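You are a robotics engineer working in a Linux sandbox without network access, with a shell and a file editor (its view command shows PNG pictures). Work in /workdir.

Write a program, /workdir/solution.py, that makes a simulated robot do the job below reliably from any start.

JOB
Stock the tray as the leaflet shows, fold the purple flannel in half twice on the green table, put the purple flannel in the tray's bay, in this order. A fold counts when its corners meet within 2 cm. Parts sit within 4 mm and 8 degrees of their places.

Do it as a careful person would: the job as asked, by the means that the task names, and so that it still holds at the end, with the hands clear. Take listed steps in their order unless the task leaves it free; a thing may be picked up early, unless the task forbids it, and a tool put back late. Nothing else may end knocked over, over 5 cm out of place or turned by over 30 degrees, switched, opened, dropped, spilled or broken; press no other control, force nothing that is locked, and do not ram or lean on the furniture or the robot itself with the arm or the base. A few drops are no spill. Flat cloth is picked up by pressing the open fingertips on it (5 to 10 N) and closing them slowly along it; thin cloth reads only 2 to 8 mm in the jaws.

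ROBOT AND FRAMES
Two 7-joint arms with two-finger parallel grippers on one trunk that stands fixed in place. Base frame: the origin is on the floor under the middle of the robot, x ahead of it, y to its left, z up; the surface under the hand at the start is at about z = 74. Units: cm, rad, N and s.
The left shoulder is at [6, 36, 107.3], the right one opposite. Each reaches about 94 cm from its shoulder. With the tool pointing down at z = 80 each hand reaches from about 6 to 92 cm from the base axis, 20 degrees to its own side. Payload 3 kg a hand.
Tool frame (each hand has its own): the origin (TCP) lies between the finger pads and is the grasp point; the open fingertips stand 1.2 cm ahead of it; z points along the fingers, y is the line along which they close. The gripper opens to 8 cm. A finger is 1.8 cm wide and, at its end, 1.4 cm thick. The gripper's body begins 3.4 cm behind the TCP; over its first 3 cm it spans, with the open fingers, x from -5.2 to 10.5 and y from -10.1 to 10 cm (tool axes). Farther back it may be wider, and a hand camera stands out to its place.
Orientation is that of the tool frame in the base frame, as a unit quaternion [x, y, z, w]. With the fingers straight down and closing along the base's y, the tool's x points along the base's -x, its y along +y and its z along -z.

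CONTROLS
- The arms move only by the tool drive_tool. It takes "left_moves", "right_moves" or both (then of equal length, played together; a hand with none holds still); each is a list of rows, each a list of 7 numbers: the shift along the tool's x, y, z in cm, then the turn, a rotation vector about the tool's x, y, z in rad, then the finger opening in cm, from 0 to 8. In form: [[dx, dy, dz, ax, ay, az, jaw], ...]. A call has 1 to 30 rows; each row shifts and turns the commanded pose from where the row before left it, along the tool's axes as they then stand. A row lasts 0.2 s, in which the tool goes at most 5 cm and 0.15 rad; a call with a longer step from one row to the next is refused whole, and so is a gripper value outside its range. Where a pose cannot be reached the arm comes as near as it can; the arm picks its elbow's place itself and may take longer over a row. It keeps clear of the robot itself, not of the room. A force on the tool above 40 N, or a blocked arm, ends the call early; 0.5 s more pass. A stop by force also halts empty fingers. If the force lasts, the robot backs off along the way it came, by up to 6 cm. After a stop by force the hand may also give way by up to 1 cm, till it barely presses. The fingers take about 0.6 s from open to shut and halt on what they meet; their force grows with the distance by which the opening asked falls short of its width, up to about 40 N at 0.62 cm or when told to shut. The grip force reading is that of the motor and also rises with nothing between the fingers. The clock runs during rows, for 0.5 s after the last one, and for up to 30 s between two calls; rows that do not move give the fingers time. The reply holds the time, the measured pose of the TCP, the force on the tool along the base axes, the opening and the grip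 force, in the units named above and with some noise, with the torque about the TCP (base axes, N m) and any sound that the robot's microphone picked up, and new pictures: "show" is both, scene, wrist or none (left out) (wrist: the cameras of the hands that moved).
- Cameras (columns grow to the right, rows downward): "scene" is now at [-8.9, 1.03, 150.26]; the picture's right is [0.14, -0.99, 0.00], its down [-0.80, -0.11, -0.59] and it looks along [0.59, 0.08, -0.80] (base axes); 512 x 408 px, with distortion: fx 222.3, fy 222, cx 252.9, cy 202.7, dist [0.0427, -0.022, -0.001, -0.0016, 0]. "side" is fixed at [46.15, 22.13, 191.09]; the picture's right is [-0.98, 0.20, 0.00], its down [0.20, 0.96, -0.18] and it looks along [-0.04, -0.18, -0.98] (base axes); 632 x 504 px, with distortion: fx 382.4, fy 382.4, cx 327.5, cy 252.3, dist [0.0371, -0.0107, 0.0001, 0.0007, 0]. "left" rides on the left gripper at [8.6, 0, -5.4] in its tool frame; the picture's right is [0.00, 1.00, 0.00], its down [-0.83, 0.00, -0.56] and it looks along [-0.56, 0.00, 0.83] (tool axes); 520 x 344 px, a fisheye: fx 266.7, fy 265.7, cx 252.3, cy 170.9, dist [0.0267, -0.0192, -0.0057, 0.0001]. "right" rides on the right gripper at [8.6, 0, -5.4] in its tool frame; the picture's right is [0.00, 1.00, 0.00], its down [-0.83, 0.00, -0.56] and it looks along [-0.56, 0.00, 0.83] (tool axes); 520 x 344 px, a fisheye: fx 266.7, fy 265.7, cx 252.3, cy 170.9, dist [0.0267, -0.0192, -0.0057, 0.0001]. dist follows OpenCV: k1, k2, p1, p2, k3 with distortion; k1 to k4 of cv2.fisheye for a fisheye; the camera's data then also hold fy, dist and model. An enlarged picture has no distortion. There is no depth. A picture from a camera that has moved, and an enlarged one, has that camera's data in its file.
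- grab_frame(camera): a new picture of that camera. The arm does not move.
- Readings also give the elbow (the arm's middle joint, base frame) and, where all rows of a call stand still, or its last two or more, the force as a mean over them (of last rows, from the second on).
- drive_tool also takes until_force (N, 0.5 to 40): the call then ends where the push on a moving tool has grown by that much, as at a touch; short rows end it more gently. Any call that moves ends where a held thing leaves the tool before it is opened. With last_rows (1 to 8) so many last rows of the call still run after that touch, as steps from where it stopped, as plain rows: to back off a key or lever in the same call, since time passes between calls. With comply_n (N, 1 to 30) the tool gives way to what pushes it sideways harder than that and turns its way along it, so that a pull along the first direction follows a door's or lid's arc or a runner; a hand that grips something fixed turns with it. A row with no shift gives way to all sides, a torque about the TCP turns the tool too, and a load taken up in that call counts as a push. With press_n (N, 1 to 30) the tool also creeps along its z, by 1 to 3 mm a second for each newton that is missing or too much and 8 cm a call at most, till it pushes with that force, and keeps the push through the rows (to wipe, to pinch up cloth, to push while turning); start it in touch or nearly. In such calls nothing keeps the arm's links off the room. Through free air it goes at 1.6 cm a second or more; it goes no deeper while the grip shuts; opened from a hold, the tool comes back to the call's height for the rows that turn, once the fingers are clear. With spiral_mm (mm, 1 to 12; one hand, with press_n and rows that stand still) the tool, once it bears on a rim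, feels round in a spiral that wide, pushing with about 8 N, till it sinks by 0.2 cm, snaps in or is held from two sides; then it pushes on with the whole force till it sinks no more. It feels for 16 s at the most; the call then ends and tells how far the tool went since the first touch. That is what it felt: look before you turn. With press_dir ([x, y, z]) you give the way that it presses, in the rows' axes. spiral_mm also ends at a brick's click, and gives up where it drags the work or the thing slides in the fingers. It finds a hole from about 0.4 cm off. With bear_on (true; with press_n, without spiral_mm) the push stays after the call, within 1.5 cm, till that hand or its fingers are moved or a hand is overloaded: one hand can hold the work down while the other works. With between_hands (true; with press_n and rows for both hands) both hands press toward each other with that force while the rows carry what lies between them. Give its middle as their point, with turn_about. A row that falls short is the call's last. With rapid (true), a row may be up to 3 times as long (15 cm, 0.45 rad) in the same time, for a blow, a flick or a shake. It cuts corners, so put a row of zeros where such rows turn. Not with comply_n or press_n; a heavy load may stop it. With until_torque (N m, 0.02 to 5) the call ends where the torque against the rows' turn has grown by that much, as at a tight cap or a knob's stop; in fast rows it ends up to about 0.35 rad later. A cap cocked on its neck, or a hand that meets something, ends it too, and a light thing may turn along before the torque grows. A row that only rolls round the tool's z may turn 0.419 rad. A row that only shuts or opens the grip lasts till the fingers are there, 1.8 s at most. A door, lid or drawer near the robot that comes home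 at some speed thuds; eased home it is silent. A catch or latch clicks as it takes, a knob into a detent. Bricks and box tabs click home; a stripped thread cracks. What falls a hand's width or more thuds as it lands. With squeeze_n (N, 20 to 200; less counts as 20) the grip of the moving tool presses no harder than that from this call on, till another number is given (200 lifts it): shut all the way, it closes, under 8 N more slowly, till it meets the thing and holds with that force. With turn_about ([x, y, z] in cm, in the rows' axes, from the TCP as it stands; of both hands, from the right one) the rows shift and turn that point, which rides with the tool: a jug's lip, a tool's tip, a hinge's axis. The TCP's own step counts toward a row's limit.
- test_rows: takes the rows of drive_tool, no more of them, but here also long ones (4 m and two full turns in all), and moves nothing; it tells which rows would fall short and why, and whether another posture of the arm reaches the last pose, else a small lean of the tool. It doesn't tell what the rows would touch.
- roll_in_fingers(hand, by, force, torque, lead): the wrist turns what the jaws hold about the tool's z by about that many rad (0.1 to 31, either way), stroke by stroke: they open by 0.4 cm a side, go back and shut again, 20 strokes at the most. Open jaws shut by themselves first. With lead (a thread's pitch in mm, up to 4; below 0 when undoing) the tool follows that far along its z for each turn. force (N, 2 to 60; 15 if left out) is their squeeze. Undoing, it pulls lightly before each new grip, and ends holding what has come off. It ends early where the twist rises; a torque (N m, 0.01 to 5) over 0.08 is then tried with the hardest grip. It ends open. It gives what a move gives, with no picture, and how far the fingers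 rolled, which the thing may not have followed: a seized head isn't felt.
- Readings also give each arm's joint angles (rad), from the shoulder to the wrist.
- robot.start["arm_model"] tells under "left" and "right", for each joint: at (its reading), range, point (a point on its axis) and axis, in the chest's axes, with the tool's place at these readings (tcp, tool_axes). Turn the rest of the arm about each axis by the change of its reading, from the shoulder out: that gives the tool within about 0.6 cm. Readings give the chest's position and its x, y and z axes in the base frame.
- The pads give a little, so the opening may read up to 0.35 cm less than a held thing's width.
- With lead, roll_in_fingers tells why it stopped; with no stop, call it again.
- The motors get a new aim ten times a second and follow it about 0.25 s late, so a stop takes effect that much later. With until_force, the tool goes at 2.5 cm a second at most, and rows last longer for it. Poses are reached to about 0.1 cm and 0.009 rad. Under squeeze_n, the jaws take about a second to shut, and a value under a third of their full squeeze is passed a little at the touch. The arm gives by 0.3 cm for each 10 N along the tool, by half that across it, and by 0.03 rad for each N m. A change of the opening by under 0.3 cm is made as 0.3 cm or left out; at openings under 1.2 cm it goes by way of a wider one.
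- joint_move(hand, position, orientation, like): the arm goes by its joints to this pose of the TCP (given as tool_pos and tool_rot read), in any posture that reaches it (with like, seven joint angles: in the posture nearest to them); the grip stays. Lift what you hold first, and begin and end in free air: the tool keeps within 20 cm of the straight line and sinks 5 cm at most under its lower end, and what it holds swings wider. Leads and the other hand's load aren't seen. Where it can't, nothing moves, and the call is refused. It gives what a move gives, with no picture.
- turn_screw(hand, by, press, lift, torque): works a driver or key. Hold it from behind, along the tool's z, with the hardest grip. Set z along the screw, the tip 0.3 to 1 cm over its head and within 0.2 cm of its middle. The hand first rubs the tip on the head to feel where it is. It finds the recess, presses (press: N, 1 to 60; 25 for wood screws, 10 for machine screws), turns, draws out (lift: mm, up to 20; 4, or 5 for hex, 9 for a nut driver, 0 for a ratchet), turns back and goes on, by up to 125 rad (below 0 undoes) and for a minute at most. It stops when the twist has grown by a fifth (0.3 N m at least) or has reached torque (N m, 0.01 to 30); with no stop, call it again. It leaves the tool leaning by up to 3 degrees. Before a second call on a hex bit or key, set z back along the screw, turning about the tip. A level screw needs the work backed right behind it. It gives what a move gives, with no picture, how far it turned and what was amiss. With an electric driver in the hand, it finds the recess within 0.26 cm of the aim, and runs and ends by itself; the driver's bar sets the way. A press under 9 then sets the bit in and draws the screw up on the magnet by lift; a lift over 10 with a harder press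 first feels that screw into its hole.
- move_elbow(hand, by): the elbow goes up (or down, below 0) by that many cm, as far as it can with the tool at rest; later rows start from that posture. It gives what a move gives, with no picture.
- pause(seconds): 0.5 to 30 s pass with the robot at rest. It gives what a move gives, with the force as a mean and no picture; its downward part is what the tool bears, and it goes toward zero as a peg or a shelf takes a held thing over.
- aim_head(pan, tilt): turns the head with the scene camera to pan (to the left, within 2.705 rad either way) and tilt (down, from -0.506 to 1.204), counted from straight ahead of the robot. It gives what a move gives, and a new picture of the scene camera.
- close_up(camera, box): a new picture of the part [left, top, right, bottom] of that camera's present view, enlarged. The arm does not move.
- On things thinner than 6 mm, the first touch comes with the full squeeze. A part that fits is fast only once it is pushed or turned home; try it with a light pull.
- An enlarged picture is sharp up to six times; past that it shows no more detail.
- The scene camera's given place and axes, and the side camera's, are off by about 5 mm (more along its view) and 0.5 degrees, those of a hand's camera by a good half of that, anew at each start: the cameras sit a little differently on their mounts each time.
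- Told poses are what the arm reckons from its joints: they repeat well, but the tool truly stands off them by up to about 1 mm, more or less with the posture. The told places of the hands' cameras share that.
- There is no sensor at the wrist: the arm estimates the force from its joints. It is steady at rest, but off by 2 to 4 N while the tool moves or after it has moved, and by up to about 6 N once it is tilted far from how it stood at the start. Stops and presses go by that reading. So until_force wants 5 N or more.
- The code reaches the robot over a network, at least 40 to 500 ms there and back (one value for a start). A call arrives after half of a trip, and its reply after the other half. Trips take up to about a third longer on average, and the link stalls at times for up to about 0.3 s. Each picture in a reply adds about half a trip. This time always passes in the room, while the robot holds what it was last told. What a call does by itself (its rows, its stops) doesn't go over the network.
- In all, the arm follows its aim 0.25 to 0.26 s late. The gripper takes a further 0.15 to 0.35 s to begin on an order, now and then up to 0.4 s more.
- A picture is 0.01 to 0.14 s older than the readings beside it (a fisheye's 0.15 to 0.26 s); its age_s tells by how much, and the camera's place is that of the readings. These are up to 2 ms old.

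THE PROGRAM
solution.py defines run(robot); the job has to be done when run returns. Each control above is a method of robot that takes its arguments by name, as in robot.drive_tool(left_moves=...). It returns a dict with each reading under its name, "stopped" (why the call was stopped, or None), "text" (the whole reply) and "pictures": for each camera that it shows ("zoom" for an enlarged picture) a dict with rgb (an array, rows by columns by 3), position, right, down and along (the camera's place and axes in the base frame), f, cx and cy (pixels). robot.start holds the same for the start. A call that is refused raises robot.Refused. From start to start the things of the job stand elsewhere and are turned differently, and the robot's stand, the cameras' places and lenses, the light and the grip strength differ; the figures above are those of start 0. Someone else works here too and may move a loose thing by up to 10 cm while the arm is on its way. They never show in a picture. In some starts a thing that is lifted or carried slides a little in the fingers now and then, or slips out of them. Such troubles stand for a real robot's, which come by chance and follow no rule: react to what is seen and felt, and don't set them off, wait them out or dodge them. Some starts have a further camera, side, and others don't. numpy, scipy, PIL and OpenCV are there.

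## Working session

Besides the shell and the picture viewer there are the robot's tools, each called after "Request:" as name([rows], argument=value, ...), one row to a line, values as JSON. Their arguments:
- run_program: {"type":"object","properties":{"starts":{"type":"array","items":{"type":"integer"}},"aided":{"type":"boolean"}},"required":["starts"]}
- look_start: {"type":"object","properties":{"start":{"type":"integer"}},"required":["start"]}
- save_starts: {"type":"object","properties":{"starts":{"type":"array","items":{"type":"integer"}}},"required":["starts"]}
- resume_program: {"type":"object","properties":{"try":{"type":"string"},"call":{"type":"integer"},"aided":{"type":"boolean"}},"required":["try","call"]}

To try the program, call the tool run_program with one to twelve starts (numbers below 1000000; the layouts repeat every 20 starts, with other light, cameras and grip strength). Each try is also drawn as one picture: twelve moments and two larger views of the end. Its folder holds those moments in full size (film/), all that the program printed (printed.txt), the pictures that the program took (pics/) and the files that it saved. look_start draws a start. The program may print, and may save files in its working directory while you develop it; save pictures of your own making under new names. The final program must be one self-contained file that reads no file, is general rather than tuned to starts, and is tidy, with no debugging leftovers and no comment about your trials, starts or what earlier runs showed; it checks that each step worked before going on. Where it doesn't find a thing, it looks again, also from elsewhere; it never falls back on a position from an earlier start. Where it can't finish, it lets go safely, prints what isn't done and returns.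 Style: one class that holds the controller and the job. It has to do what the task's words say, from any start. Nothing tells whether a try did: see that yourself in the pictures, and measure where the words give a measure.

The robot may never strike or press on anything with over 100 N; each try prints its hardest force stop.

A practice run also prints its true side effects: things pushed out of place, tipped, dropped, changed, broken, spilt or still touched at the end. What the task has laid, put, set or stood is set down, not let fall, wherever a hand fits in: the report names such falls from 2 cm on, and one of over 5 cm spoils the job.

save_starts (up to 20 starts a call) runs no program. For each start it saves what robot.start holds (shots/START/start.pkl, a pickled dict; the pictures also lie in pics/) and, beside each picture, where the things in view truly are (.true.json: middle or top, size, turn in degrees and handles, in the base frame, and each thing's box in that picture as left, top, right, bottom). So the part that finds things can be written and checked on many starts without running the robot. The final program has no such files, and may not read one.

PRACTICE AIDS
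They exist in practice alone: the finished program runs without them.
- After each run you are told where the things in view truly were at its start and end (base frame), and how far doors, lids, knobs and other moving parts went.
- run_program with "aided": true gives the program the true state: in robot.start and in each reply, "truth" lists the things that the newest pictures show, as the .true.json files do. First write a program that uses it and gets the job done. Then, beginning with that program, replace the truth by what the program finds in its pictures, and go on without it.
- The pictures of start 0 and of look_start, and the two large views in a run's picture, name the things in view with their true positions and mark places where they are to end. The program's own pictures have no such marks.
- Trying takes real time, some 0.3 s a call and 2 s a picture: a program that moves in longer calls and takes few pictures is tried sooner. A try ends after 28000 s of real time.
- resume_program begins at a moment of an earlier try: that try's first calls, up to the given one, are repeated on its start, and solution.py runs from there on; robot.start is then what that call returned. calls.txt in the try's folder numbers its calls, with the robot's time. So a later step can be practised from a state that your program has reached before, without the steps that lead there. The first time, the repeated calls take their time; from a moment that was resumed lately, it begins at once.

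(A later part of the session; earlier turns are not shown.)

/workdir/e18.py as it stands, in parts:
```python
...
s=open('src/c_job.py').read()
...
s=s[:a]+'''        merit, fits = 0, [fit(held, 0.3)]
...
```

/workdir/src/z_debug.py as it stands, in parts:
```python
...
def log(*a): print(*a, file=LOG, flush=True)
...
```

Request:
run_program(starts=[195,199,200,201,202,203,204,205,206,207,208,209], aided=true)

```text
start 195: the program ran to its end; ended at 861 s after 380 calls; force stops 0; side effects: none; picture: runs/046_start195/film.png
truly, at the start (base frame, cm): little green bottle middle [43.4, 38.5, 78.0], turned -68.0 degrees; little pink bottle middle [36.0, 20.3, 78.0], turned 125.0 degrees; little black bottle middle [35.2, -7.0, 78.0], turned 99.0 degrees; little yellow bottle middle [36.7, 42.7, 78.0], turned -166.0 degrees; blue tumbler middle [38.0, 7.5, 78.0], turned -135.0 degrees; soap dish middle [37.8, -34.0, 75.0], turned -170.0 degrees; guest soap middle [54.3, -12.7, 75.2], turned -31.0 degrees; purple flannel middle [50.9, -41.7, 75.7], its own corners [[48.4, -35.9, 74.3], [38.5, -48.8, 74.4], [45.2, -49.9, 74.9], [63.7, -41.3, 74.3]], 37% lying open; green table top [68.4, -15.0, 74.0], turned -90.0 degrees; tray's bay top [55.4, 4.9, 74.6], turned -90.0 degrees; welcome tray middle [55.4, 12.0, 75.4], turned -90.0 degrees; leaflet middle [86.4, 11.1, 87.3], turned -103.0 degrees
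truly, at the end (base frame, cm): little green bottle middle [63.6, 27.2, 78.6], turned -89.0 degrees; little pink bottle middle [58.2, 27.3, 78.6], turned -87.0 degrees; little black bottle middle [52.9, 27.1, 78.6], turned -90.0 degrees; little yellow bottle middle [47.4, 27.3, 78.6], turned -88.0 degrees; blue tumbler middle [60.7, 20.2, 78.6], turned -107.0 degrees; soap dish middle [50.5, 20.3, 75.6], turned -90.0 degrees; guest soap middle [50.5, 20.2, 76.3], turned 90.0 degrees; purple flannel middle [55.0, 4.0, 76.0], its own corners [[62.0, -2.8, 74.9], [62.6, -2.2, 76.8], [61.2, -3.5, 76.0], [61.5, -2.9, 75.5]], 26% lying open; green table top [68.4, -15.0, 74.0], turned -90.0 degrees; tray's bay top [55.4, 4.9, 74.6], turned -90.0 degrees
Stopped: late
Not in its place: the folded flannel

start 199: the program ran to its end; ended at 854 s after 488 calls; force stops 0; side effects: hk mini conditioner on the floor; picture: runs/046_start199/film.png
truly, at the start (base frame, cm): little green bottle middle [46.3, 31.5, 78.0], turned 82.0 degrees; little pink bottle middle [56.0, 46.0, 78.0], turned 150.0 degrees; little black bottle middle [43.0, 45.0, 78.0], turned 141.0 degrees; little yellow bottle middle [40.8, 22.1, 78.0], turned 45.0 degrees; blue tumbler middle [40.8, 13.8, 78.0], turned 114.0 degrees; soap dish middle [46.3, -11.8, 75.0], turned 123.0 degrees; guest soap middle [57.0, -3.7, 75.2], turned -114.0 degrees; purple flannel middle [58.2, -38.4, 75.6], its own corners [[54.1, -34.9, 74.3], [51.7, -50.6, 74.4], [56.5, -48.5, 74.9], [70.0, -31.2, 74.3]], 38% lying open; green table top [73.4, -5.0, 74.0], turned -90.0 degrees; tray's bay top [60.4, 14.9, 74.6], turned -90.0 degrees; welcome tray middle [60.4, 22.0, 75.4], turned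 -90.0 degrees; leaflet middle [96.7, 19.7, 87.3], turned -101.0 degrees
truly, at the end (base frame, cm): little green bottle middle [68.4, 37.3, 78.6], turned -90.0 degrees; little black bottle middle [57.8, 37.2, 78.6], turned -88.0 degrees; little yellow bottle middle [52.3, 37.2, 78.6], turned -89.0 degrees; blue tumbler middle [65.5, 30.1, 78.6], turned 173.0 degrees; soap dish middle [55.5, 30.2, 75.6], turned 90.0 degrees; guest soap middle [55.6, 30.1, 76.3], turned 90.0 degrees; purple flannel middle [57.5, -15.4, 74.3], its own corners [[74.2, -2.9, 74.3], [70.3, -31.6, 74.6], [40.9, -28.4, 74.6], [45.1, 1.1, 74.5]], 100% lying open; green table top [73.4, -5.0, 74.0], turned -90.0 degrees; tray's bay top [60.4, 14.9, 74.6], turned -90.0 degrees
Stopped: late
Not in its place: the pink bottle, the folded flannel

start 200: the program ran to its end; ended at 572 s after 289 calls; force stops 0; side effects: none; picture: runs/046_start200/film.png
truly, at the start (base frame, cm): little green bottle middle [38.7, 25.9, 78.0], turned 131.0 degrees; little pink bottle middle [53.0, -13.8, 78.0], turned 29.0 degrees; little black bottle middle [50.1, 39.7, 78.0], turned -39.0 degrees; little yellow bottle middle [46.9, -9.5, 78.0], turned 63.0 degrees; blue tumbler middle [36.1, 17.1, 78.0], turned -81.0 degrees; soap dish middle [35.9, 4.8, 75.0], turned 129.0 degrees; guest soap middle [40.2, -19.8, 75.2], turned 29.0 degrees; purple flannel middle [51.2, -33.7, 75.5], its own corners [[45.9, -31.4, 74.3], [48.0, -47.5, 74.4], [53.7, -43.0, 75.0], [59.5, -22.6, 74.3]], 39% lying open; green table top [68.4, -10.0, 74.0], turned -90.0 degrees; tray's bay top [55.4, 9.9, 74.6], turned -90.0 degrees; welcome tray middle [55.4, 17.0, 75.4], turned -90.0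 degrees; leaflet middle [77.8, 30.3, 87.3], turned -90.0 degrees
truly, at the end (base frame, cm): little green bottle middle [63.6, 32.2, 78.6], turned -89.0 degrees; little pink bottle middle [58.1, 32.2, 78.6], turned -87.0 degrees; little black bottle middle [52.8, 32.3, 78.6], turned -90.0 degrees; little yellow bottle middle [47.4, 32.3, 78.6], turned -88.0 degrees; blue tumbler middle [60.6, 25.2, 78.6], turned -109.0 degrees; soap dish middle [50.5, 25.2, 75.6], turned 90.0 degrees; guest soap middle [50.4, 25.0, 76.3], turned 90.0 degrees; purple flannel middle [55.6, 8.9, 76.0], its own corners [[62.1, 1.8, 76.1], [61.6, 1.8, 77.0], [62.8, 2.2, 74.9], [62.1, 1.8, 75.3]], 24% lying open; green table top [68.4, -10.0, 74.0], turned -90.0 degrees; tray's bay top [55.4, 9.8, 74.6], turned -90.0 degrees
The tray is stocked and holds the folded flannel.

start 201: the program ran to its end; ended at 597 s after 306 calls; force stops 0; side effects: none; picture: runs/046_start201/film.png
truly, at the start (base frame, cm): little green bottle middle [46.1, 49.2, 78.0], turned -56.0 degrees; little pink bottle middle [51.2, 25.7, 78.0], turned 8.0 degrees; little black bottle middle [49.3, 41.3, 78.0], turned 30.0 degrees; little yellow bottle middle [53.4, 50.7, 78.0], turned 14.0 degrees; blue tumbler middle [64.8, 0.8, 78.0], turned -139.0 degrees; soap dish middle [50.6, 15.1, 75.0], turned -174.0 degrees; guest soap middle [58.8, -10.0, 75.2], turned 40.0 degrees; purple flannel middle [73.5, -24.1, 75.7], its own corners [[69.6, -19.5, 74.3], [63.4, -34.2, 74.4], [72.5, -31.4, 75.1], [85.6, -18.3, 74.3]], 38% lying open; green table top [83.4, 0.0, 74.0], turned -90.0 degrees; tray's bay top [70.4, 19.8, 74.6], turned -90.0 degrees; welcome tray middle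 [70.4, 27.0, 75.4], turned -90.0 degrees; leaflet middle [99.2, 19.4, 87.3], turned -86.0 degrees
truly, at the end (base frame, cm): little green bottle middle [78.4, 42.2, 78.6], turned -89.0 degrees; little pink bottle middle [73.2, 42.1, 78.6], turned -92.0 degrees; little black bottle middle [67.8, 42.1, 78.6], turned -92.0 degrees; little yellow bottle middle [62.4, 42.1, 78.6], turned -91.0 degrees; blue tumbler middle [75.6, 35.1, 78.6], turned -108.0 degrees; soap dish middle [65.4, 35.2, 75.6], turned 90.0 degrees; guest soap middle [65.3, 35.1, 76.3], turned 91.0 degrees; purple flannel middle [70.5, 19.1, 75.9], its own corners [[76.7, 11.0, 76.3], [76.5, 11.7, 77.1], [77.2, 12.2, 74.9], [77.2, 12.2, 75.5]], 26% lying open; green table top [83.4, 0.0, 74.0], turned -90.0 degrees; tray's bay top [70.4, 19.8, 74.6], turned -90.0 degrees
The tray is stocked and holds the folded flannel.

start 202: the program ran to its end; ended at 545 s after 286 calls; force stops 0; side effects: none; picture: runs/046_start202/film.png
truly, at the start (base frame, cm): little green bottle middle [58.2, 55.4, 78.0], turned -56.0 degrees; little pink bottle middle [39.1, 16.6, 78.0], turned -89.0 degrees; little black bottle middle [43.3, 51.1, 78.0], turned 84.0 degrees; little yellow bottle middle [43.6, 24.1, 78.0], turned 106.0 degrees; blue tumbler middle [39.4, 37.2, 78.0], turned -2.0 degrees; soap dish middle [40.3, 6.8, 75.0], turned 65.0 degrees; guest soap middle [47.7, -7.1, 75.2], turned -67.0 degrees; purple flannel middle [63.6, -27.2, 75.5], its own corners [[61.7, -21.7, 74.3], [51.4, -34.0, 74.4], [57.7, -36.2, 74.3], [76.8, -26.6, 74.3]], 39% lying open; green table top [73.4, 0.0, 74.0], turned -90.0 degrees; tray's bay top [60.4, 19.8, 74.6], turned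 -90.0 degrees; welcome tray middle [60.4, 27.0, 75.4], turned -90.0 degrees
truly, at the end (base frame, cm): little green bottle middle [68.6, 42.3, 78.6], turned -89.0 degrees; little pink bottle middle [63.1, 42.2, 78.6], turned -92.0 degrees; little black bottle middle [57.8, 42.3, 78.6], turned -89.0 degrees; little yellow bottle middle [52.4, 42.2, 78.6], turned -88.0 degrees; blue tumbler middle [65.6, 35.1, 78.6], turned 29.0 degrees; soap dish middle [55.5, 35.2, 75.6], turned 90.0 degrees; guest soap middle [55.4, 35.2, 76.3], turned 90.0 degrees; purple flannel middle [60.1, 19.5, 76.1], its own corners [[67.1, 13.3, 74.9], [67.1, 12.4, 76.6], [66.0, 11.5, 75.4], [66.9, 13.2, 75.4]], 25% lying open; green table top [73.4, 0.0, 74.0], turned -90.0 degrees; tray's bay top [60.4, 19.8, 74.6], turned -90.0 degrees
The tray is stocked and holds the folded flannel.

start 203: the program ran to its end; ended at 708 s after 319 calls; force stops 0; side effects: none; picture: runs/046_start203/film.png
truly, at the start (base frame, cm): little green bottle middle [50.6, 54.3, 78.0], turned 170.0 degrees; little pink bottle middle [38.9, 34.5, 78.0], turned 73.0 degrees; little black bottle middle [32.6, 32.2, 78.0], turned -124.0 degrees; little yellow bottle middle [34.8, 43.4, 78.0], turned -115.0 degrees; blue tumbler middle [38.2, 22.4, 78.0], turned -110.0 degrees; soap dish middle [37.1, 14.3, 75.0], turned -78.0 degrees; guest soap middle [46.4, 0.0, 75.2], turned 138.0 degrees; purple flannel middle [56.1, -26.9, 76.0], its own corners [[52.6, -22.4, 74.3], [49.3, -35.6, 75.9], [54.9, -35.1, 77.4], [68.5, -22.1, 74.3]], 34% lying open; green table top [68.4, 5.0, 74.0], turned -90.0 degrees; tray's bay top [55.4, 24.8, 74.6], turned -90.0 degrees; welcome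 tray middle [55.4, 32.0, 75.4], turned -90.0 degrees; leaflet middle [87.0, 37.6, 87.3], turned -86.0 degrees
truly, at the end (base frame, cm): little green bottle middle [63.6, 47.2, 78.6], turned -89.0 degrees; little pink bottle middle [58.1, 47.2, 78.6], turned -88.0 degrees; little black bottle middle [52.8, 47.2, 78.6], turned -91.0 degrees; little yellow bottle middle [47.3, 47.2, 78.6], turned -89.0 degrees; blue tumbler middle [60.6, 40.1, 78.6], turned -78.0 degrees; soap dish middle [50.4, 40.2, 75.6], turned -90.0 degrees; guest soap middle [50.5, 40.1, 76.3], turned -90.0 degrees; purple flannel middle [55.3, 24.0, 75.9], its own corners [[62.5, 18.0, 75.3], [61.5, 15.1, 76.2], [62.0, 16.5, 76.8], [61.7, 17.9, 74.9]], 27% lying open; green table top [68.4, 5.0, 74.0], turned -90.0 degrees; tray's bay top [55.4, 24.8, 74.6], turned -90.0 degrees
The tray is stocked and holds the folded flannel.

start 204: the program ran to its end; ended at 510 s after 265 calls; force stops 0; side effects: none; picture: runs/046_start204/film.png
truly, at the start (base frame, cm): little green bottle middle [39.4, 11.0, 78.0], turned 143.0 degrees; little pink bottle middle [38.3, 37.4, 78.0], turned -60.0 degrees; little black bottle middle [40.8, 17.6, 78.0], turned 5.0 degrees; little yellow bottle middle [38.1, 50.6, 78.0], turned -32.0 degrees; blue tumbler middle [49.1, -3.2, 78.0], turned 36.0 degrees; soap dish middle [35.1, 25.9, 75.0], turned 10.0 degrees; guest soap middle [41.1, 1.7, 75.2], turned -179.0 degrees; purple flannel middle [51.1, -22.9, 75.6], its own corners [[46.7, -19.5, 74.3], [44.3, -35.5, 74.4], [50.0, -32.8, 74.9], [62.5, -14.4, 74.3]], 38% lying open; green table top [68.4, 5.0, 74.0], turned -90.0 degrees; tray's bay top [55.4, 24.8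, 74.6], turned -90.0 degrees; welcome tray middle [55.4, 32.0, 75.4], turned -90.0 degrees; leaflet middle [88.8, 22.7, 87.3], turned -73.0 degrees
truly, at the end (base frame, cm): little green bottle middle [63.6, 47.1, 78.6], turned -89.0 degrees; little pink bottle middle [58.2, 47.1, 78.6], turned -91.0 degrees; little black bottle middle [52.7, 47.2, 78.6], turned -91.0 degrees; little yellow bottle middle [47.3, 47.1, 78.6], turned -91.0 degrees; blue tumbler middle [60.6, 40.2, 78.6], turned 96.0 degrees; soap dish middle [50.4, 40.2, 75.6], turned -91.0 degrees; guest soap middle [50.4, 40.1, 76.3], turned -93.0 degrees; purple flannel middle [55.2, 23.5, 75.9], its own corners [[61.9, 16.3, 75.4], [61.9, 15.8, 75.8], [62.1, 16.7, 76.7], [61.9, 16.7, 74.9]], 25% lying open; green table top [68.4, 5.0, 74.0], turned -90.0 degrees; tray's bay top [55.4, 24.8, 74.6], turned -90.0 degrees
The tray is stocked and holds the folded flannel.

start 205: the program ran to its end; ended at 754 s after 379 calls; force stops 0; side effects: none; picture: runs/046_start205/film.png
truly, at the start (base frame, cm): little green bottle middle [40.3, 41.5, 78.0], turned 28.0 degrees; little pink bottle middle [32.2, 32.5, 78.0], turned -89.0 degrees; little black bottle middle [35.1, 41.7, 78.0], turned -120.0 degrees; little yellow bottle middle [30.7, 25.0, 78.0], turned 122.0 degrees; blue tumbler middle [36.3, 16.6, 78.0], turned -85.0 degrees; soap dish middle [38.8, 29.1, 75.0], turned -165.0 degrees; guest soap middle [36.8, 3.5, 75.2], turned 164.0 degrees; purple flannel middle [47.6, -34.4, 75.7], its own corners [[44.0, -30.0, 74.3], [37.0, -44.0, 74.4], [46.4, -41.7, 75.0], [59.8, -29.4, 74.3]], 39% lying open; green table top [68.4, -5.0, 74.0], turned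 -90.0 degrees; tray's bay top [55.4, 14.9, 74.6], turned -90.0 degrees; welcome tray middle [55.4, 22.0, 75.4], turned -90.0 degrees; leaflet middle [87.7, 11.8, 87.3], turned -106.0 degrees
truly, at the end (base frame, cm): little green bottle middle [63.5, 37.3, 78.6], turned -94.0 degrees; little pink bottle middle [58.2, 37.3, 78.6], turned -91.0 degrees; little black bottle middle [52.9, 37.3, 78.6], turned -91.0 degrees; little yellow bottle middle [47.4, 37.3, 78.6], turned -90.0 degrees; blue tumbler middle [60.7, 30.2, 78.6], turned -55.0 degrees; soap dish middle [50.6, 30.2, 75.6], turned 89.0 degrees; guest soap middle [50.6, 30.3, 76.3], turned -96.0 degrees; purple flannel middle [55.1, 13.8, 75.9], its own corners [[62.4, 7.0, 75.3], [61.4, 6.4, 77.0], [62.3, 7.5, 77.3], [61.7, 6.7, 74.9]], 26% lying open; green table top [68.4, -5.0, 74.0], turned -90.0 degrees; tray's bay top [55.4, 14.9, 74.6], turned -90.0 degrees
The tray is stocked and holds the folded flannel.

start 206: the program ran to its end; ended at 539 s after 267 calls; force stops 0; side effects: none; picture: runs/046_start206/film.png
truly, at the start (base frame, cm): little green bottle middle [43.8, 15.7, 78.0], turned 133.0 degrees; little pink bottle middle [43.4, 50.2, 78.0], turned -17.0 degrees; little black bottle middle [45.4, 57.9, 78.0], turned 121.0 degrees; little yellow bottle middle [42.5, 38.5, 78.0], turned -16.0 degrees; blue tumbler middle [39.0, 27.2, 78.0], turned -111.0 degrees; soap dish middle [52.8, 7.6, 75.0], turned -112.0 degrees; guest soap middle [41.6, 1.8, 75.2], turned -120.0 degrees; purple flannel middle [54.8, -29.4, 75.6], its own corners [[49.4, -26.8, 74.3], [51.0, -42.8, 74.4], [57.0, -39.6, 74.3], [64.0, -19.9, 74.3]], 39% lying open; green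 table top [73.4, 5.0, 74.0], turned -90.0 degrees; tray's bay top [60.4, 24.9, 74.6], turned -90.0 degrees; welcome tray middle [60.4, 32.0, 75.4], turned -90.0 degrees
truly, at the end (base frame, cm): little green bottle middle [68.6, 47.2, 78.6], turned -88.0 degrees; little pink bottle middle [63.2, 47.1, 78.6], turned -93.0 degrees; little black bottle middle [57.8, 47.2, 78.6], turned -88.0 degrees; little yellow bottle middle [52.4, 47.1, 78.6], turned -92.0 degrees; blue tumbler middle [65.6, 40.2, 78.6], turned -146.0 degrees; soap dish middle [55.5, 40.2, 75.6], turned -90.0 degrees; guest soap middle [55.4, 40.3, 76.3], turned -89.0 degrees; purple flannel middle [60.1, 23.9, 75.9], its own corners [[67.4, 17.5, 76.7], [67.3, 16.3, 76.5], [67.3, 17.5, 75.5], [67.2, 17.7, 74.9]], 27% lying open; green table top [73.4, 5.0, 74.0], turned -90.0 degrees; tray's bay top [60.4, 24.8, 74.6], turned -90.0 degrees
The tray is stocked and holds the folded flannel.

start 207: the program ran to its end; ended at 600 s after 295 calls; force stops 0; side effects: none; picture: runs/046_start207/film.png
truly, at the start (base frame, cm): little green bottle middle [35.5, 39.3, 78.0], turned 28.0 degrees; little pink bottle middle [41.4, 25.4, 78.0], turned 18.0 degrees; little black bottle middle [40.9, 16.5, 78.0], turned -74.0 degrees; little yellow bottle middle [42.7, 30.8, 78.0], turned 151.0 degrees; blue tumbler middle [40.9, 8.7, 78.0], turned -91.0 degrees; soap dish middle [44.1, 39.2, 75.0], turned 12.0 degrees; guest soap middle [51.8, -0.3, 75.2], turned -179.0 degrees; purple flannel middle [57.9, -29.1, 75.8], its own corners [[55.1, -24.2, 74.3], [47.0, -37.5, 74.4], [53.2, -37.9, 77.8], [71.0, -26.7, 74.3]], 37% lying open; green table top [73.4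, 0.0, 74.0], turned -90.0 degrees; tray's bay top [60.4, 19.8, 74.6], turned -90.0 degrees; welcome tray middle [60.4, 27.0, 75.4], turned -90.0 degrees
truly, at the end (base frame, cm): little green bottle middle [68.6, 42.2, 78.6], turned -91.0 degrees; little pink bottle middle [63.1, 42.2, 78.6], turned -92.0 degrees; little black bottle middle [57.8, 42.2, 78.6], turned -88.0 degrees; little yellow bottle middle [52.4, 42.3, 78.6], turned -88.0 degrees; blue tumbler middle [65.7, 35.1, 78.6], turned -63.0 degrees; soap dish middle [55.5, 35.1, 75.6], turned 91.0 degrees; guest soap middle [55.5, 35.3, 76.3], turned -85.0 degrees; purple flannel middle [60.2, 19.5, 76.0], its own corners [[66.9, 12.4, 74.9], [67.2, 12.7, 76.4], [66.6, 11.8, 75.9], [66.3, 12.4, 75.4]], 25% lying open; green table top [73.4, 0.0, 74.0], turned -90.0 degrees; tray's bay top [60.4, 19.8, 74.6], turned -90.0 degrees
The tray is stocked and holds the folded flannel.

start 208: the program ran to its end; ended at 585 s after 302 calls; force stops 0; side effects: none; picture: runs/046_start208/film.png
truly, at the start (base frame, cm): little green bottle middle [46.2, 22.8, 78.0], turned -93.0 degrees; little pink bottle middle [41.4, 25.8, 78.0], turned -86.0 degrees; little black bottle middle [46.0, 35.7, 78.0], turned 0.0 degrees; little yellow bottle middle [43.6, 0.6, 78.0], turned -10.0 degrees; blue tumbler middle [41.8, 10.5, 78.0], turned -17.0 degrees; soap dish middle [45.1, -9.2, 75.0], turned -90.0 degrees; guest soap middle [50.9, -24.7, 75.2], turned -153.0 degrees; purple flannel middle [53.4, -37.8, 75.6], its own corners [[51.1, -32.6, 74.3], [41.1, -44.6, 74.4], [47.4, -44.0, 74.9], [66.2, -37.4, 74.4]], 37% lying open; green table top [73.4, -10.0, 74.0], turned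 -90.0 degrees; tray's bay top [60.4, 9.8, 74.6], turned -90.0 degrees; welcome tray middle [60.4, 17.0, 75.4], turned -90.0 degrees; leaflet middle [91.5, 24.9, 87.3], turned -85.0 degrees
truly, at the end (base frame, cm): little green bottle middle [68.6, 32.2, 78.6], turned -90.0 degrees; little pink bottle middle [63.2, 32.1, 78.6], turned -92.0 degrees; little black bottle middle [57.8, 32.3, 78.6], turned -92.0 degrees; little yellow bottle middle [52.4, 32.1, 78.6], turned -91.0 degrees; blue tumbler middle [65.6, 25.2, 78.6], turned 12.0 degrees; soap dish middle [55.4, 25.2, 75.6], turned -90.0 degrees; guest soap middle [55.4, 25.0, 76.3], turned -88.0 degrees; purple flannel middle [60.5, 8.9, 76.0], its own corners [[67.7, 1.9, 74.9], [66.4, 1.9, 76.8], [67.0, 1.4, 75.9], [67.2, 1.6, 75.3]], 25% lying open; green table top [73.4, -10.0, 74.0], turned -90.0 degrees; tray's bay top [60.4, 9.8, 74.6], turned -90.0 degrees
The tray is stocked and holds the folded flannel.

start 209: the program ran to its end; ended at 853 s after 373 calls; force stops 0; side effects: none; picture: runs/046_start209/film.png
truly, at the start (base frame, cm): little green bottle middle [55.3, 47.6, 78.0], turned 177.0 degrees; little pink bottle middle [49.8, 19.7, 78.0], turned -100.0 degrees; little black bottle middle [45.7, 12.4, 78.0], turned -35.0 degrees; little yellow bottle middle [42.7, 39.4, 78.0], turned -11.0 degrees; blue tumbler middle [45.2, 30.8, 78.0], turned 169.0 degrees; soap dish middle [46.4, 1.0, 75.0], turned 106.0 degrees; guest soap middle [48.4, -9.3, 75.2], turned 105.0 degrees; purple flannel middle [62.0, -33.9, 75.8], its own corners [[58.8, -29.4, 74.3], [51.1, -43.1, 74.4], [58.0, -41.6, 77.9], [75.5, -30.3, 74.3]], 38% lying open; green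 table top [78.4, -5.0, 74.0], turned -90.0 degrees; tray's bay top [65.4, 14.8, 74.6], turned -90.0 degrees; welcome tray middle [65.4, 22.0, 75.4], turned -90.0 degrees; leaflet middle [92.3, 20.4, 87.3], turned -86.0 degrees
truly, at the end (base frame, cm): little green bottle middle [73.5, 37.2, 78.6], turned -88.0 degrees; little pink bottle middle [68.2, 37.1, 78.6], turned -92.0 degrees; little black bottle middle [62.8, 37.1, 78.6], turned -91.0 degrees; little yellow bottle middle [57.4, 37.1, 78.6], turned -91.0 degrees; blue tumbler middle [70.5, 30.2, 78.6], turned 138.0 degrees; soap dish middle [60.4, 30.2, 75.6], turned 90.0 degrees; guest soap middle [60.4, 30.1, 76.3], turned 91.0 degrees; purple flannel middle [64.9, 13.6, 76.0], its own corners [[71.8, 6.5, 75.9], [72.5, 7.4, 77.4], [71.9, 6.6, 74.9], [71.1, 6.8, 75.5]], 26% lying open; green table top [78.4, -5.0, 74.0], turned -90.0 degrees; tray's bay top [65.4, 14.8, 74.6], turned -90.0 degrees
Stopped: late
Not in its place: the folded flannel
```

```bash
cd /workdir; for r in runs/046_*; do echo == $r; grep -E "GAP|@|short|STROKE|STOP|COCK|LOST|ABANDON|LAY" $r/log.txt | sed -E 's/open .*GAP/GAP/' | cut -c1-120 | tail -13; done
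```

```text
== runs/046_start195
  STOP stopped in row 11 (left hand): the held thing left the tool; the commanded pose is now the measured one
  LOST 0.0
  LAY FLAT False
    short 0.1
  see GAP 1.44
  see GAP 1.64
  see GAP 1.70
  @shut   G1.57 [7.2,-43.7,0.3] [[-0.9,-0.1,0.8],[-1.4,-0.7,1.1],[-0.3,0.4,2.0]]
== runs/046_start199
  STOP stopped in row 10 (left hand): the held thing left the tool; the commanded pose is now the measured one
  LOST 0.0
  STOP stopped in row 4 (left hand): the held thing left the tool; the commanded pose is now the measured one
  LOST 0.0
  STOP stopped in row 7 (left hand): the held thing left the tool; the commanded pose is now the measured one
  LOST 0.0
  STOP stopped in row 3 (left hand): the held thing left the tool; the commanded pose is now the measured one
  LOST 0.0
  LAY FLAT False
== runs/046_start200
  LAY FLAT False
    short -0.8
  see GAP 1.52
  see GAP 1.53
  see GAP 1.84
  @shut   G1.98 [7.8,-43.1,0.3] [[-0.8,-0.8,0.2],[-0.9,-1.3,1.1],[-1.5,-1.3,2.1]]
  @down   G1.52 [7.2,-14.8,1.0] [[-0.6,-0.5,0.3],[-0.6,-0.5,1.1],[-1.4,-0.6,2.0]]
  see GAP 1.26
  @mid    G1.26 [7.3,-14.9,0.9] [[-0.7,-0.4,0.4],[-0.7,-0.4,1.2],[-1.2,-0.4,2.1]]
    short 0.15
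== runs/046_start201
  LAY FLAT False
    short 0.5
  see GAP 1.14
  see GAP 1.81
  see GAP 2.01
  @shut   G2.02 [7.0,-42.3,0.3] [[0.3,-0.5,0.5],[-0.3,-2.0,1.5],[-1.0,-1.2,2.1]]
  @down   G1.25 [6.7,-14.8,0.9] [[0.0,0.0,0.6],[-0.6,-1.1,1.4],[-0.8,0.0,2.0]]
  see GAP 1.30
  @mid    G1.30 [6.7,-14.8,0.9] [[0.0,0.0,0.6],[-0.5,-1.1,1.4],[-0.6,0.2,2.0]]
    short 1.40
  STROKE [-0.1, -1.1]
  @mid    G1.30 [6.7,-14.8,0.9] [[0.0,0.0,0.6],[-0.5,-1.2,1.4],[-0.7,-0.5,2.2]]
    short 0.70
== runs/046_start202
  LAY FLAT False
    short 1.0
  see GAP 1.30
  see GAP 2.00
  see GAP 1.77
  @shut   G1.77 [6.8,-43.1,0.3] [[0.1,-0.0,0.6],[-1.2,-1.2,1.0],[-0.1,-0.4,1.8]]
  @down   G2.11 [6.5,-13.7,0.9] [[-0.2,-0.1,0.5],[-1.1,-1.8,0.5],[-0.0,-0.9,1.6]]
  see GAP 2.11
  @mid    G2.11 [6.6,-13.7,0.9] [[-0.2,-0.1,0.5],[-1.1,-1.8,0.5],[-0.0,-0.9,1.7]]
    short 0.95
== runs/046_start203
  LAY FLAT False
    short 0.1
  see GAP 0.92
  see GAP 2.06
  see GAP 1.92
  @shut   G2.00 [6.5,-42.8,0.3] [[0.7,-0.1,0.4],[-0.5,-1.7,1.9],[-0.6,-0.2,2.1]]
  @down   G2.82 [6.2,-14.0,0.9] [[0.9,0.1,0.4],[-0.2,-2.5,1.4],[0.2,-0.9,2.0]]
  see GAP 2.79
  @mid    G2.79 [6.2,-14.0,0.9] [[0.9,0.1,0.4],[-0.1,-2.5,1.5],[0.3,-0.8,2.0]]
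    short 1.60
  STROKE [-0.0, -1.1]
  @mid    G3.07 [6.2,-14.1,0.9] [[0.8,0.1,0.4],[-0.2,-2.8,1.3],[0.3,-1.4,1.9]]
    short 1.15
== runs/046_start204
    short 0.9
  see GAP 1.00
  see GAP 1.70
  see GAP 1.21
  @shut   G1.30 [7.4,-43.4,0.3] [[-0.3,-0.5,0.4],[-0.5,-1.2,0.8],[-0.6,-0.2,1.9]]
  @down   G1.12 [6.4,-15.3,0.9] [[-0.1,-0.1,0.5],[-0.2,-0.6,1.0],[0.0,0.5,1.8]]
  see GAP 1.33
  @mid    G1.33 [6.4,-15.4,0.9] [[-0.1,0.0,0.5],[-0.1,-0.6,1.0],[0.2,0.7,1.9]]
    short 1.40
  STROKE [-0.0, -1.1]
  @mid    G0.92 [6.4,-15.4,0.9] [[-0.0,-0.4,0.5],[-0.0,-0.9,0.9],[0.2,-0.0,1.8]]
    short 1.05
== runs/046_start205
  COCKED
    short -0.2
  see GAP 1.06
  see GAP 1.58
  see GAP 1.39
  @shut   G1.39 [7.2,-44.5,0.3] [[0.4,-0.3,0.5],[-0.9,-0.7,2.2],[-0.2,0.5,2.4]]
  @down   G1.53 [5.9,-15.2,0.9] [[0.7,0.2,0.4],[-0.4,-0.3,2.1],[0.4,1.0,2.4]]
  see GAP 1.58
  @mid    G1.58 [5.9,-15.2,0.9] [[0.7,0.2,0.4],[-0.4,-0.2,2.1],[0.5,1.1,2.4]]
    short 1.45
  STROKE [0.0, -1.1]
  @mid    G1.42 [5.9,-15.3,0.9] [[0.7,0.3,0.4],[-0.3,-0.3,2.1],[0.6,0.8,2.4]]
    short 1.15
== runs/046_start206
  LAY FLAT False
    short 0.2
  see GAP 1.39
  see GAP 1.46
  see GAP 1.30
  @shut   G1.22 [7.3,-42.8,0.3] [[-0.0,-0.3,0.6],[-0.3,-1.1,1.7],[-0.5,0.1,1.8]]
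  @down   G1.40 [6.7,-14.4,0.9] [[0.1,0.1,0.6],[0.2,-0.8,1.7],[0.2,0.6,1.7]]
  see GAP 1.40
  @mid    G1.40 [6.7,-14.4,0.9] [[0.1,0.1,0.6],[0.2,-0.8,1.7],[0.3,0.6,1.7]]
    short 1.45
  STROKE [0.1, -1.1]
  @mid    G1.40 [6.7,-14.4,0.9] [[0.1,-0.2,0.6],[0.1,-1.4,1.6],[0.2,-0.2,1.8]]
    short 1.20
== runs/046_start207
  LAY FLAT False
    short -0.2
  see GAP 1.53
  see GAP 1.46
  see GAP 1.30
  @shut   G1.30 [6.9,-42.9,0.3] [[-0.6,-0.5,0.1],[-0.5,-1.2,0.8],[-0.2,-0.5,1.4]]
  @down   G1.00 [6.4,-14.7,0.9] [[-0.6,0.0,0.5],[-0.4,-0.6,1.0],[0.2,0.2,1.5]]
  see GAP 1.08
  @mid    G1.08 [6.4,-14.7,0.9] [[-0.6,0.0,0.5],[-0.3,-0.6,1.0],[0.3,0.3,1.5]]
    short 0.85
== runs/046_start208
  LAY FLAT False
    short 0.0
  see GAP 1.40
  see GAP 1.35
  see GAP 1.42
  @shut   G1.70 [7.8,-42.9,0.3] [[-0.5,-0.6,0.2],[-0.5,-1.0,0.9],[-1.3,-1.1,2.0]]
  @down   G1.50 [7.2,-15.3,0.9] [[-0.5,-0.3,0.4],[-0.7,-0.4,1.0],[-1.5,0.0,1.9]]
  see GAP 1.30
  @mid    G1.30 [7.2,-15.2,0.9] [[-0.5,-0.3,0.4],[-0.7,-0.5,1.0],[-1.3,0.0,1.9]]
    short 0.65
== runs/046_start209
  LAY FLAT False
  LAY FLAT False
    short -0.1
  see GAP 1.39
  see GAP 1.12
  see GAP 1.12
  @shut   G1.12 [6.4,-44.4,0.3] [[-1.0,0.5,0.6],[-0.5,-0.3,0.9],[-0.3,0.4,2.6]]
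```

```bash
cd /workdir; grep -n "" runs/046_start199/log.txt | sed -n '13,150p' | grep -v "  tray" | cut -c1-150
```

```text
13:yellow t 31.6
14:  plan cost 1.9 pitch 0 yaw -62 place yaw -40
15:  sight yellow 0.82 E[-0.01  0.02  0.  ] y-10 t0/0
16:  plan cost 2.8 pitch 0 yaw 54 place yaw -70
17:  sight yellow 0.81 E[-0.02  0.05  0.  ] y2 t0/0
18:  held 0.68 0.82 dev [ 0.18 -0.03 -0.12][ 0. -0.  1.] E[-0.07 -0.09  0.03] y2 t1/0
19:  label turn -1 doubt 2 E[-0.07 -0.12  0.  ] y1 t0/0
20:  grip 2.62 30.7
21:  held 0.71 0.88 dev [ 0.15  0.03 -0.34][ 0. -0. -1.] E[0.01 0.16 0.3 ] y2 t1/0
23:  down (0, 0) above 0.29 [-1.7, -0.5, 1.6]
25:  sight yellow 0.82 E[-0.01 -0.02  0.  ] y1 t0/0
26:  check [-0.01  0.09  0.  ] turn -1.2 doubt 2
27:black t 67.8
28:  plan cost 1.6 pitch 0 yaw -17 place yaw -30
29:  sight black 0.81 E[0.01 0.03 0.  ] y-1 t0/0
30:  plan cost 2.0 pitch 0 yaw -100 place yaw 30
31:  sight black 0.83 E[0.   0.01 0.  ] y0 t0/0
32:  held 0.70 0.78 dev [-0.02 -0.03 -0.14][-0. -0.  1.] E[0.03 0.03 0.14] y-0 t0/0
33:  label turn -0 doubt 2 E[ 0.   -0.07  0.  ] y-0 t0/0
34:  grip 2.6 31.5
35:  held 0.66 0.85 dev [ 0.13 -0.02 -0.22][ 0. -1.  2.] E[-0.08 -0.03  0.27] y-1 t1/1
37:  down (0, 0) above 0.24 [-1.6, -1.5, 1.0]
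39:  sight black 0.85 E[ 0.02 -0.01  0.  ] y2 t0/0
40:  check [-0.08 -0.01  0.  ] turn 3.8 doubt 3
41:pink t 94.4
42:  plan cost 6.7 pitch 0 yaw -109 place yaw -120
43:  sight pink 0.84 E[-0.03 -0.02  0.  ] y10 t0/0
44:  plan cost 1.9 pitch 0 yaw -80 place yaw 30
45:  sight pink 0.84 E[-0.03 -0.08  0.  ] y-2 t0/0
46:  held 0.69 0.88 dev [ 0.23  0.12 -0.36][ 0. -1.  1.] E[0.02 0.17 0.37] y-3 t1/0
47:  label turn -1 doubt 2 E[0.01 0.04 0.  ] y-2 t0/0
48:  grip 2.6 30.7
49:  STOP stopped in row 10 (left hand): the held thing left the tool; the commanded pose is now the measured one
50:  LOST 0.0
51:  not seen pink 0.00
52:green t 115.2
53:  plan cost 1.9 pitch 0 yaw 34 place yaw 40
54:  sight green 0.82 E[ 0.04 -0.04  0.  ] y42 t0/0
55:  plan cost 1.1 pitch 0 yaw 44 spot [60.58 14.95 74.6 ] tilt 0
56:  sight green 0.80 E[ 0.02 -0.05  0.  ] y3 t0/0
57:  plan cost 3.4 pitch 0 yaw 55 place yaw -120
58:  sight green 0.81 E[ 0.02 -0.04  0.  ] y4 t0/0
59:  held 0.90 0.79 dev [ 0.09  0.05 -0.13][ 0. -2.  1.] E[-0.04 -0.07  0.05] y3 t2/0
60:  label turn -0 doubt 2 E[0.03 0.04 0.  ] y4 t0/0
61:  grip 2.62 31.1
62:  STOP stopped in row 4 (left hand): the held thing left the tool; the commanded pose is now the measured one
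63:  LOST 0.0
64:  sight green 0.82 E[0.07 0.02 0.  ] y56 t0/0
65:  check [22.11  5.79 -0.6 ] turn -124.4 doubt 65
66:pink t 133.9
68:survey green 0.87 E[ 0.05 -0.07  0.  ] y-1 t0/0
69:survey dish 0.87 E[ 0.32 -0.01  0.  ] y-0 t0/0
70:survey soap 0.75 E[0.13 0.17 0.  ] y2 t0/0
71:survey tumbler 0.85 E[ 0.23 -0.06  0.  ] y0 t0/0
72:  not seen pink 0.00
73:  not seen pink 0.00
74:  not seen pink 0.00
75:  not seen pink 0.00
76:  not seen pink 0.00
77:  not seen pink 0.00
78:  not seen pink 0.00
79:  not seen pink 0.44
80:green t 168.2
81:  plan cost 1.9 pitch 0 yaw 33 place yaw 40
82:  sight green 0.79 E[0.11 0.05 0.  ] y35 t0/0
83:  plan cost 1.1 pitch 0 yaw 45 spot [60.58 14.95 74.6 ] tilt 0
84:  sight green 0.81 E[0.06 0.04 0.  ] y40 t0/0
85:  held 0.87 0.78 dev [-0.19  0.05  0.12][ 0. -0. -1.] E[ 0.09  0.18 -0.16] y41 t1/0
86:  grip 2.62 30.7
87:  held 0.84 0.70 dev [-0.15  0.1   0.09][-0. -1. -1.] E[ 0.17  0.06 -0.08] y41 t1/0
88:  down (0, 0) above -0.11 [0.3, -0.9, 0.7]
89:  sight green 0.85 E[-0.02  0.03  0.  ] y97 t0/0
90:  check [ 8.3  22.17  0.  ] turn -154.2 doubt 95
91:pink t 191.9
94:survey green 0.83 E[0.09 0.04 0.  ] y71 t0/0
95:survey dish 0.85 E[ 0.33 -0.01  0.  ] y-0 t0/0
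96:survey soap 0.74 E[0.14 0.16 0.  ] y2 t0/0
97:survey tumbler 0.84 E[ 0.22 -0.06  0.  ] y0 t0/0
98:  not seen pink 0.00
99:  not seen pink 0.00
100:  not seen pink 0.00
101:  not seen pink 0.00
102:  not seen pink 0.00
103:  not seen pink 0.00
104:  not seen pink 0.00
105:  not seen pink 0.44
106:green t 229.4
108:  plan cost 1.4 pitch 0 yaw -61 place yaw -40
109:  sight green 0.81 E[-0.    0.01  0.  ] y67 t0/0
110:  plan cost 1.6 pitch 0 yaw -134 place yaw 50
111:  sight green 0.81 E[ 0.01 -0.05  0.  ] y4 t0/0
112:  plan cost 1.7 pitch 0 yaw 63 place yaw -50
113:  sight green 0.79 E[0.04 0.02 0.  ] y1 t0/0
114:  held 0.71 0.74 dev [ 0.1   0.06 -0.17][ 0. -0.  1.] E[ 0.   -0.07  0.16] y1 t0/0
115:  label turn -2 doubt 2 E[0.07 0.05 0.  ] y-0 t0/0
116:  grip 2.62 31.4
117:  held 0.66 0.83 dev [-0.07  0.02 -0.12][-0.  0. -0.] E[ 0.03 -0.    0.06] y1 t0/1
119:  down (0, 0) above 0.11 [-0.8, -0.3, 1.7]
121:  sight green 0.86 E[0.06 0.03 0.  ] y1 t0/0
122:  check [ 0.04 -0.06  0.  ] turn 0.4 doubt 2
123:pink t 268.2
126:survey soap 0.74 E[0.13 0.16 0.  ] y2 t0/0
127:survey tumbler 0.84 E[ 0.22 -0.06  0.  ] y0 t0/0
128:survey dish 0.85 E[ 0.33 -0.01  0.  ] y-0 t0/0
129:  not seen pink 0.00
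130:  not seen pink 0.00
131:  not seen pink 0.00
132:  not seen pink 0.00
133:  not seen pink 0.00
134:  not seen pink 0.00
135:  not seen pink 0.00
136:  not seen pink 0.48
137:pink t 305.7
140:survey soap 0.73 E[0.13 0.16 0.  ] y2 t0/0
141:survey tumbler 0.84 E[ 0.22 -0.06  0.  ] y0 t0/0
142:survey dish 0.85 E[ 0.33 -0.01  0.  ] y-0 t0/0
143:  not seen pink 0.00
144:  not seen pink 0.00
145:  not seen pink 0.00
146:  not seen pink 0.00
147:  not seen pink 0.00
148:  not seen pink 0.00
149:  not seen pink 0.00
150:  not seen pink 0.44
```

```bash
cd /workdir; cat > t66.py <<'E'
import glob,re,sys,numpy as np
np.set_printoptions(precision=1,suppress=True,linewidth=220,sign=' ')
num=lambda s:[float(x) for x in re.findall(r'-?\d+\.?\d*',s)]
for run in sorted(sum([glob.glob('runs/%s_*'%a) for a in sys.argv[1:]],[])):
    L=open(run+'/log.txt').read().splitlines()
    for i,l in enumerate(L):
        if '@shut' in l and '@down' in ''.join(L[i+1:i+3]):
            a=num(l);j=next(k for k in range(i,i+3) if '@down' in L[k]);b=num(L[j])
            g=num(L[i-1].split('pinch 4')[1]);p=num(L[i-2]);cr=[num(x)[0] for x in L[i-6:i] if 'crease' in x][0]
            s0=[x for x in L[:i] if x.startswith('state 2')];s1=[x for x in L[i:] if x.startswith('state 2')]
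            f=lambda s:np.array(num(s.split('area')[1]))[[1,2,3,6]]
            print(run[-3:],'G%.1f>%.1f'%(a[0],b[0]),'y234',np.array(a[5::3]),np.array(b[5::3]),'L1 %.1f %.1f'%(a[2],b[2]),'gap %.2f F%.0f/%.0f cr%+.1f'%(g[0],p[0],g[1],cr),f(s0[-1]),f(s1[0]) if s1 else '')
E
python3 t66.py 045 046; for k in 195 209; do grep -E "^[a-z]+ t |^state|LOST" runs/046_start$k/log.txt | cut -c1-60 | tr '\n' '|'; echo; done
```

```text
186 G1.5>1.5 y234 [ 0.3 -0.6  0.2] [ 0.  -0.2  0.6] L1 -43.3 -14.9 gap 1.41 F2/4 cr+0.5 [ 15.8  16.    0.9 -35.3] [15.8 16.2  0.9 -8.2]
187 G1.2>1.6 y234 [ 0.1 -0.   1.1] [ 0.4 -0.   1.2] L1 -44.1 -15.4 gap 1.50 F6/7 cr-0.4 [ 15.7  16.1   1.  -36.6] [16.  16.2  0.9 -8.4]
188 G1.7>1.6 y234 [ 0.4 -0.4  0.8] [ 0.2 -0.4  0.7] L1 -44.4 -15.3 gap 1.34 F3/4 cr-0.0 [ 15.7  16.    1.  -36. ] [16.1 15.8  0.9 -8.5]
189 G0.9>1.2 y234 [-0.7 -0.8 -0.5] [-0.5 -0.8  0.2] L1 -42.9 -15.0 gap 1.50 F1/4 cr+0.3 [ 15.5  16.2   0.9 -35.3] [15.9 16.2  0.9 -8.1]
190 G1.6>2.1 y234 [-0.1 -1.3  0.3] [-0.  -1.6 -0.1] L1 -43.3 -13.6 gap 1.60 F3/6 cr+0.3 [ 15.3  16.5   0.9 -35.8] [15.5 16.6  0.9 -8.3]
191 G1.6>1.9 y234 [ 0.  -1.   0.4] [ 0.3 -1.   0.5] L1 -43.4 -14.7 gap 1.46 F3/6 cr+0.2 [ 15.6  16.4   1.  -35.9] [16.6 16.7  0.9 -9. ]
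192 G0.7>0.7 y234 [-0.4 -0.6 -0.2] [-0.4 -0.2  0.3] L1 -44.5 -15.2 gap 1.46 F2/4 cr-0.3 [ 15.6  16.2   1.  -36.7] [15.8 15.8  0.9 -8.6]
193 G1.2>1.1 y234 [ 0.1 -0.3  0.9] [-0.2 -0.6  0.5] L1 -44.8 -15.3 gap 1.35 F7/6 cr+0.1 [ 15.1  15.7   1.  -35.7] [15.5 16.4  0.9 -8.1]
197 G1.4>1.7 y234 [-1.  -0.9 -0.1] [-0.7 -0.5  0.5] L1 -43.0 -14.4 gap 1.54 F3/5 cr+0.0 [ 15.4  16.1   1.  -36.1] [16.1 16.   0.9 -8.2]
198 G1.5>1.8 y234 [-0.1 -0.2 -0.1] [-0.5  0.2 -0. ] L1 -43.4 -13.9 gap 1.38 F4/7 cr+0.1 [ 15.6  15.4   1.  -35.3] [16.5 15.6  0.9 -7.8]
199 G1.7>2.1 y234 [-0.2 -1.2  0.5] [ 0.8 -0.5  1.2] L1 -44.5 -15.8 gap 1.40 F4/4 cr-0.1 [ 15.5  16.5   0.9 -36.5] [15.6 16.1  0.9 -8.6]
200 G2.0>1.5 y234 [-0.8 -1.3 -1.3] [-0.5 -0.5 -0.6] L1 -43.1 -14.8 gap 1.71 F4/3 cr-0.1 [ 15.4  16.    1.  -36.4] [15.7 15.4  0.9 -8.4]
201 G2.0>1.2 y234 [-0.5 -2.  -1.2] [ 0.  -1.1  0. ] L1 -42.3 -14.8 gap 1.37 F3/5 cr+0.9 [ 15.5  16.6   0.9 -35.4] [15.6 16.6  1.  -8. ]
202 G1.8>2.1 y234 [-0.  -1.2 -0.4] [-0.1 -1.8 -0.9] L1 -43.1 -13.7 gap 1.44 F4/6 cr+0.7 [ 15.5  16.3   0.9 -35.2] [16.  16.5  0.9 -8. ]
203 G2.0>2.8 y234 [-0.1 -1.7 -0.2] [ 0.1 -2.5 -0.9] L1 -42.8 -14.0 gap 2.00 F4/2 cr+0.2 [ 15.1  16.    0.9 -35.4] [15.3 16.8  0.9 -8.5]
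204 G1.3>1.1 y234 [-0.5 -1.2 -0.2] [-0.1 -0.6  0.5] L1 -43.4 -15.3 gap 1.36 F3/6 cr-0.3 [ 15.2  16.3   1.  -36.5] [15.6 16.3  0.9 -8.4]
205 G1.4>1.5 y234 [-0.3 -0.7  0.5] [ 0.2 -0.3  1. ] L1 -44.5 -15.2 gap 1.33 F3/7 cr-0.3 [ 15.5  16.2   1.  -36.8] [15.8 16.1  1.  -8.5]
206 G1.2>1.4 y234 [-0.3 -1.1  0.1] [ 0.1 -0.8  0.6] L1 -42.8 -14.4 gap 1.31 F4/5 cr+0.3 [ 15.   16.2   1.  -35.4] [15.7 16.4  0.9 -8.2]
207 G1.3>1.0 y234 [-0.5 -1.2 -0.5] [ 0.  -0.6  0.2] L1 -42.9 -14.7 gap 1.32 F2/4 cr+0.4 [ 15.4  16.    1.  -35.5] [15.8 15.7  1.  -8. ]
208 G1.7>1.5 y234 [-0.6 -1.  -1.1] [-0.3 -0.4  0. ] L1 -42.9 -15.3 gap 1.53 F3/3 cr-0.1 [ 15.5  16.4   0.9 -36.4] [15.8 15.6  0.9 -8.4]
yellow t 38.9|black t 78.3|pink t 187.7|green t 219.0|  LOST 0.0|black t 242.1|green t 272.2|green t 304.5|tumbler t 336.1|dish t 363.4|soap t 394.5|soap t 406.9|state 0 t 521.9 area 326 [24.96 17.28] fill 0.76 beyond 45.5|state 0 t 553.5 area 625 [27.56 28.24] fill 0.80 beyond 76.9|state 0 t 582.7 area 728 [29.42 27.89] fill 0.89 beyond 43.2|state 0 t 610.5 area 851 [29.99 29.8 ] fill 0.95 beyond 77.7|state 0 t 637.6 area 845 [29.65 30.24] fill 0.94 beyond 50.2|state 0 t 694.5 area 877 [29.87 29.81] fill 0.98 beyond 36.0|state 1 t 756.7 area 455 [15.15 30.68] fill 0.98 beyond 37.1|state 2 t 793.0 area 237 [15.69 15.68] fill 0.96 beyond 21.9|state 2 t 817.4 area 235 [15.49 15.91] fill 0.95 beyond 26.4|
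yellow t 36.2|black t 73.6|pink t 104.6|green t 135.2|tumbler t 163.7|dish t 188.6|soap t 213.6|soap t 225.2|state 0 t 303.6 area 338 [25.79 16.98] fill 0.77 beyond 48.8|state 0 t 333.3 area 549 [23.33 32.07] fill 0.73 beyond 78.2|state 0 t 360.5 area 568 [23.8  27.54] fill 0.87 beyond 46.2|state 0 t 414.3 area 551 [25.23 27.73] fill 0.79 beyond 34.1|state 0 t 440.8 area 582 [24.6  31.36] fill 0.75 beyond 78.5|state 0 t 473.6 area 400 [19.15 32.86] fill 0.63 beyond 42.2|state 0 t 501.1 area 400 [19.13 33.14] fill 0.63 beyond 79.0|state 0 t 533.5 area 398 [19.81 31.56] fill 0.64 beyond 36.3|state 0 t 566.1 area 301 [16.3 29. ] fill 0.64 beyond 61.0 [|state 0 t 598.4 area 327 [15.84 29.  ] fill 0.71 beyond 34.8|state 0 t 625.3 area 767 [29.97 29.57] fill 0.87 beyond 74.5|state 0 t 654.0 area 666 [28.99 29.71] fill 0.77 beyond 48.3|state 0 t 707.2 area 904 [30.53 30.08] fill 0.98 beyond 37.3|state 1 t 763.1 area 475 [15.77 30.94] fill 0.97 beyond 36.8|state 2 t 790.9 area 243 [15.94 15.83] fill 0.96 beyond 21.4|state 2 t 812.2 area 244 [15.96 15.94] fill 0.96 beyond 27.2|
```

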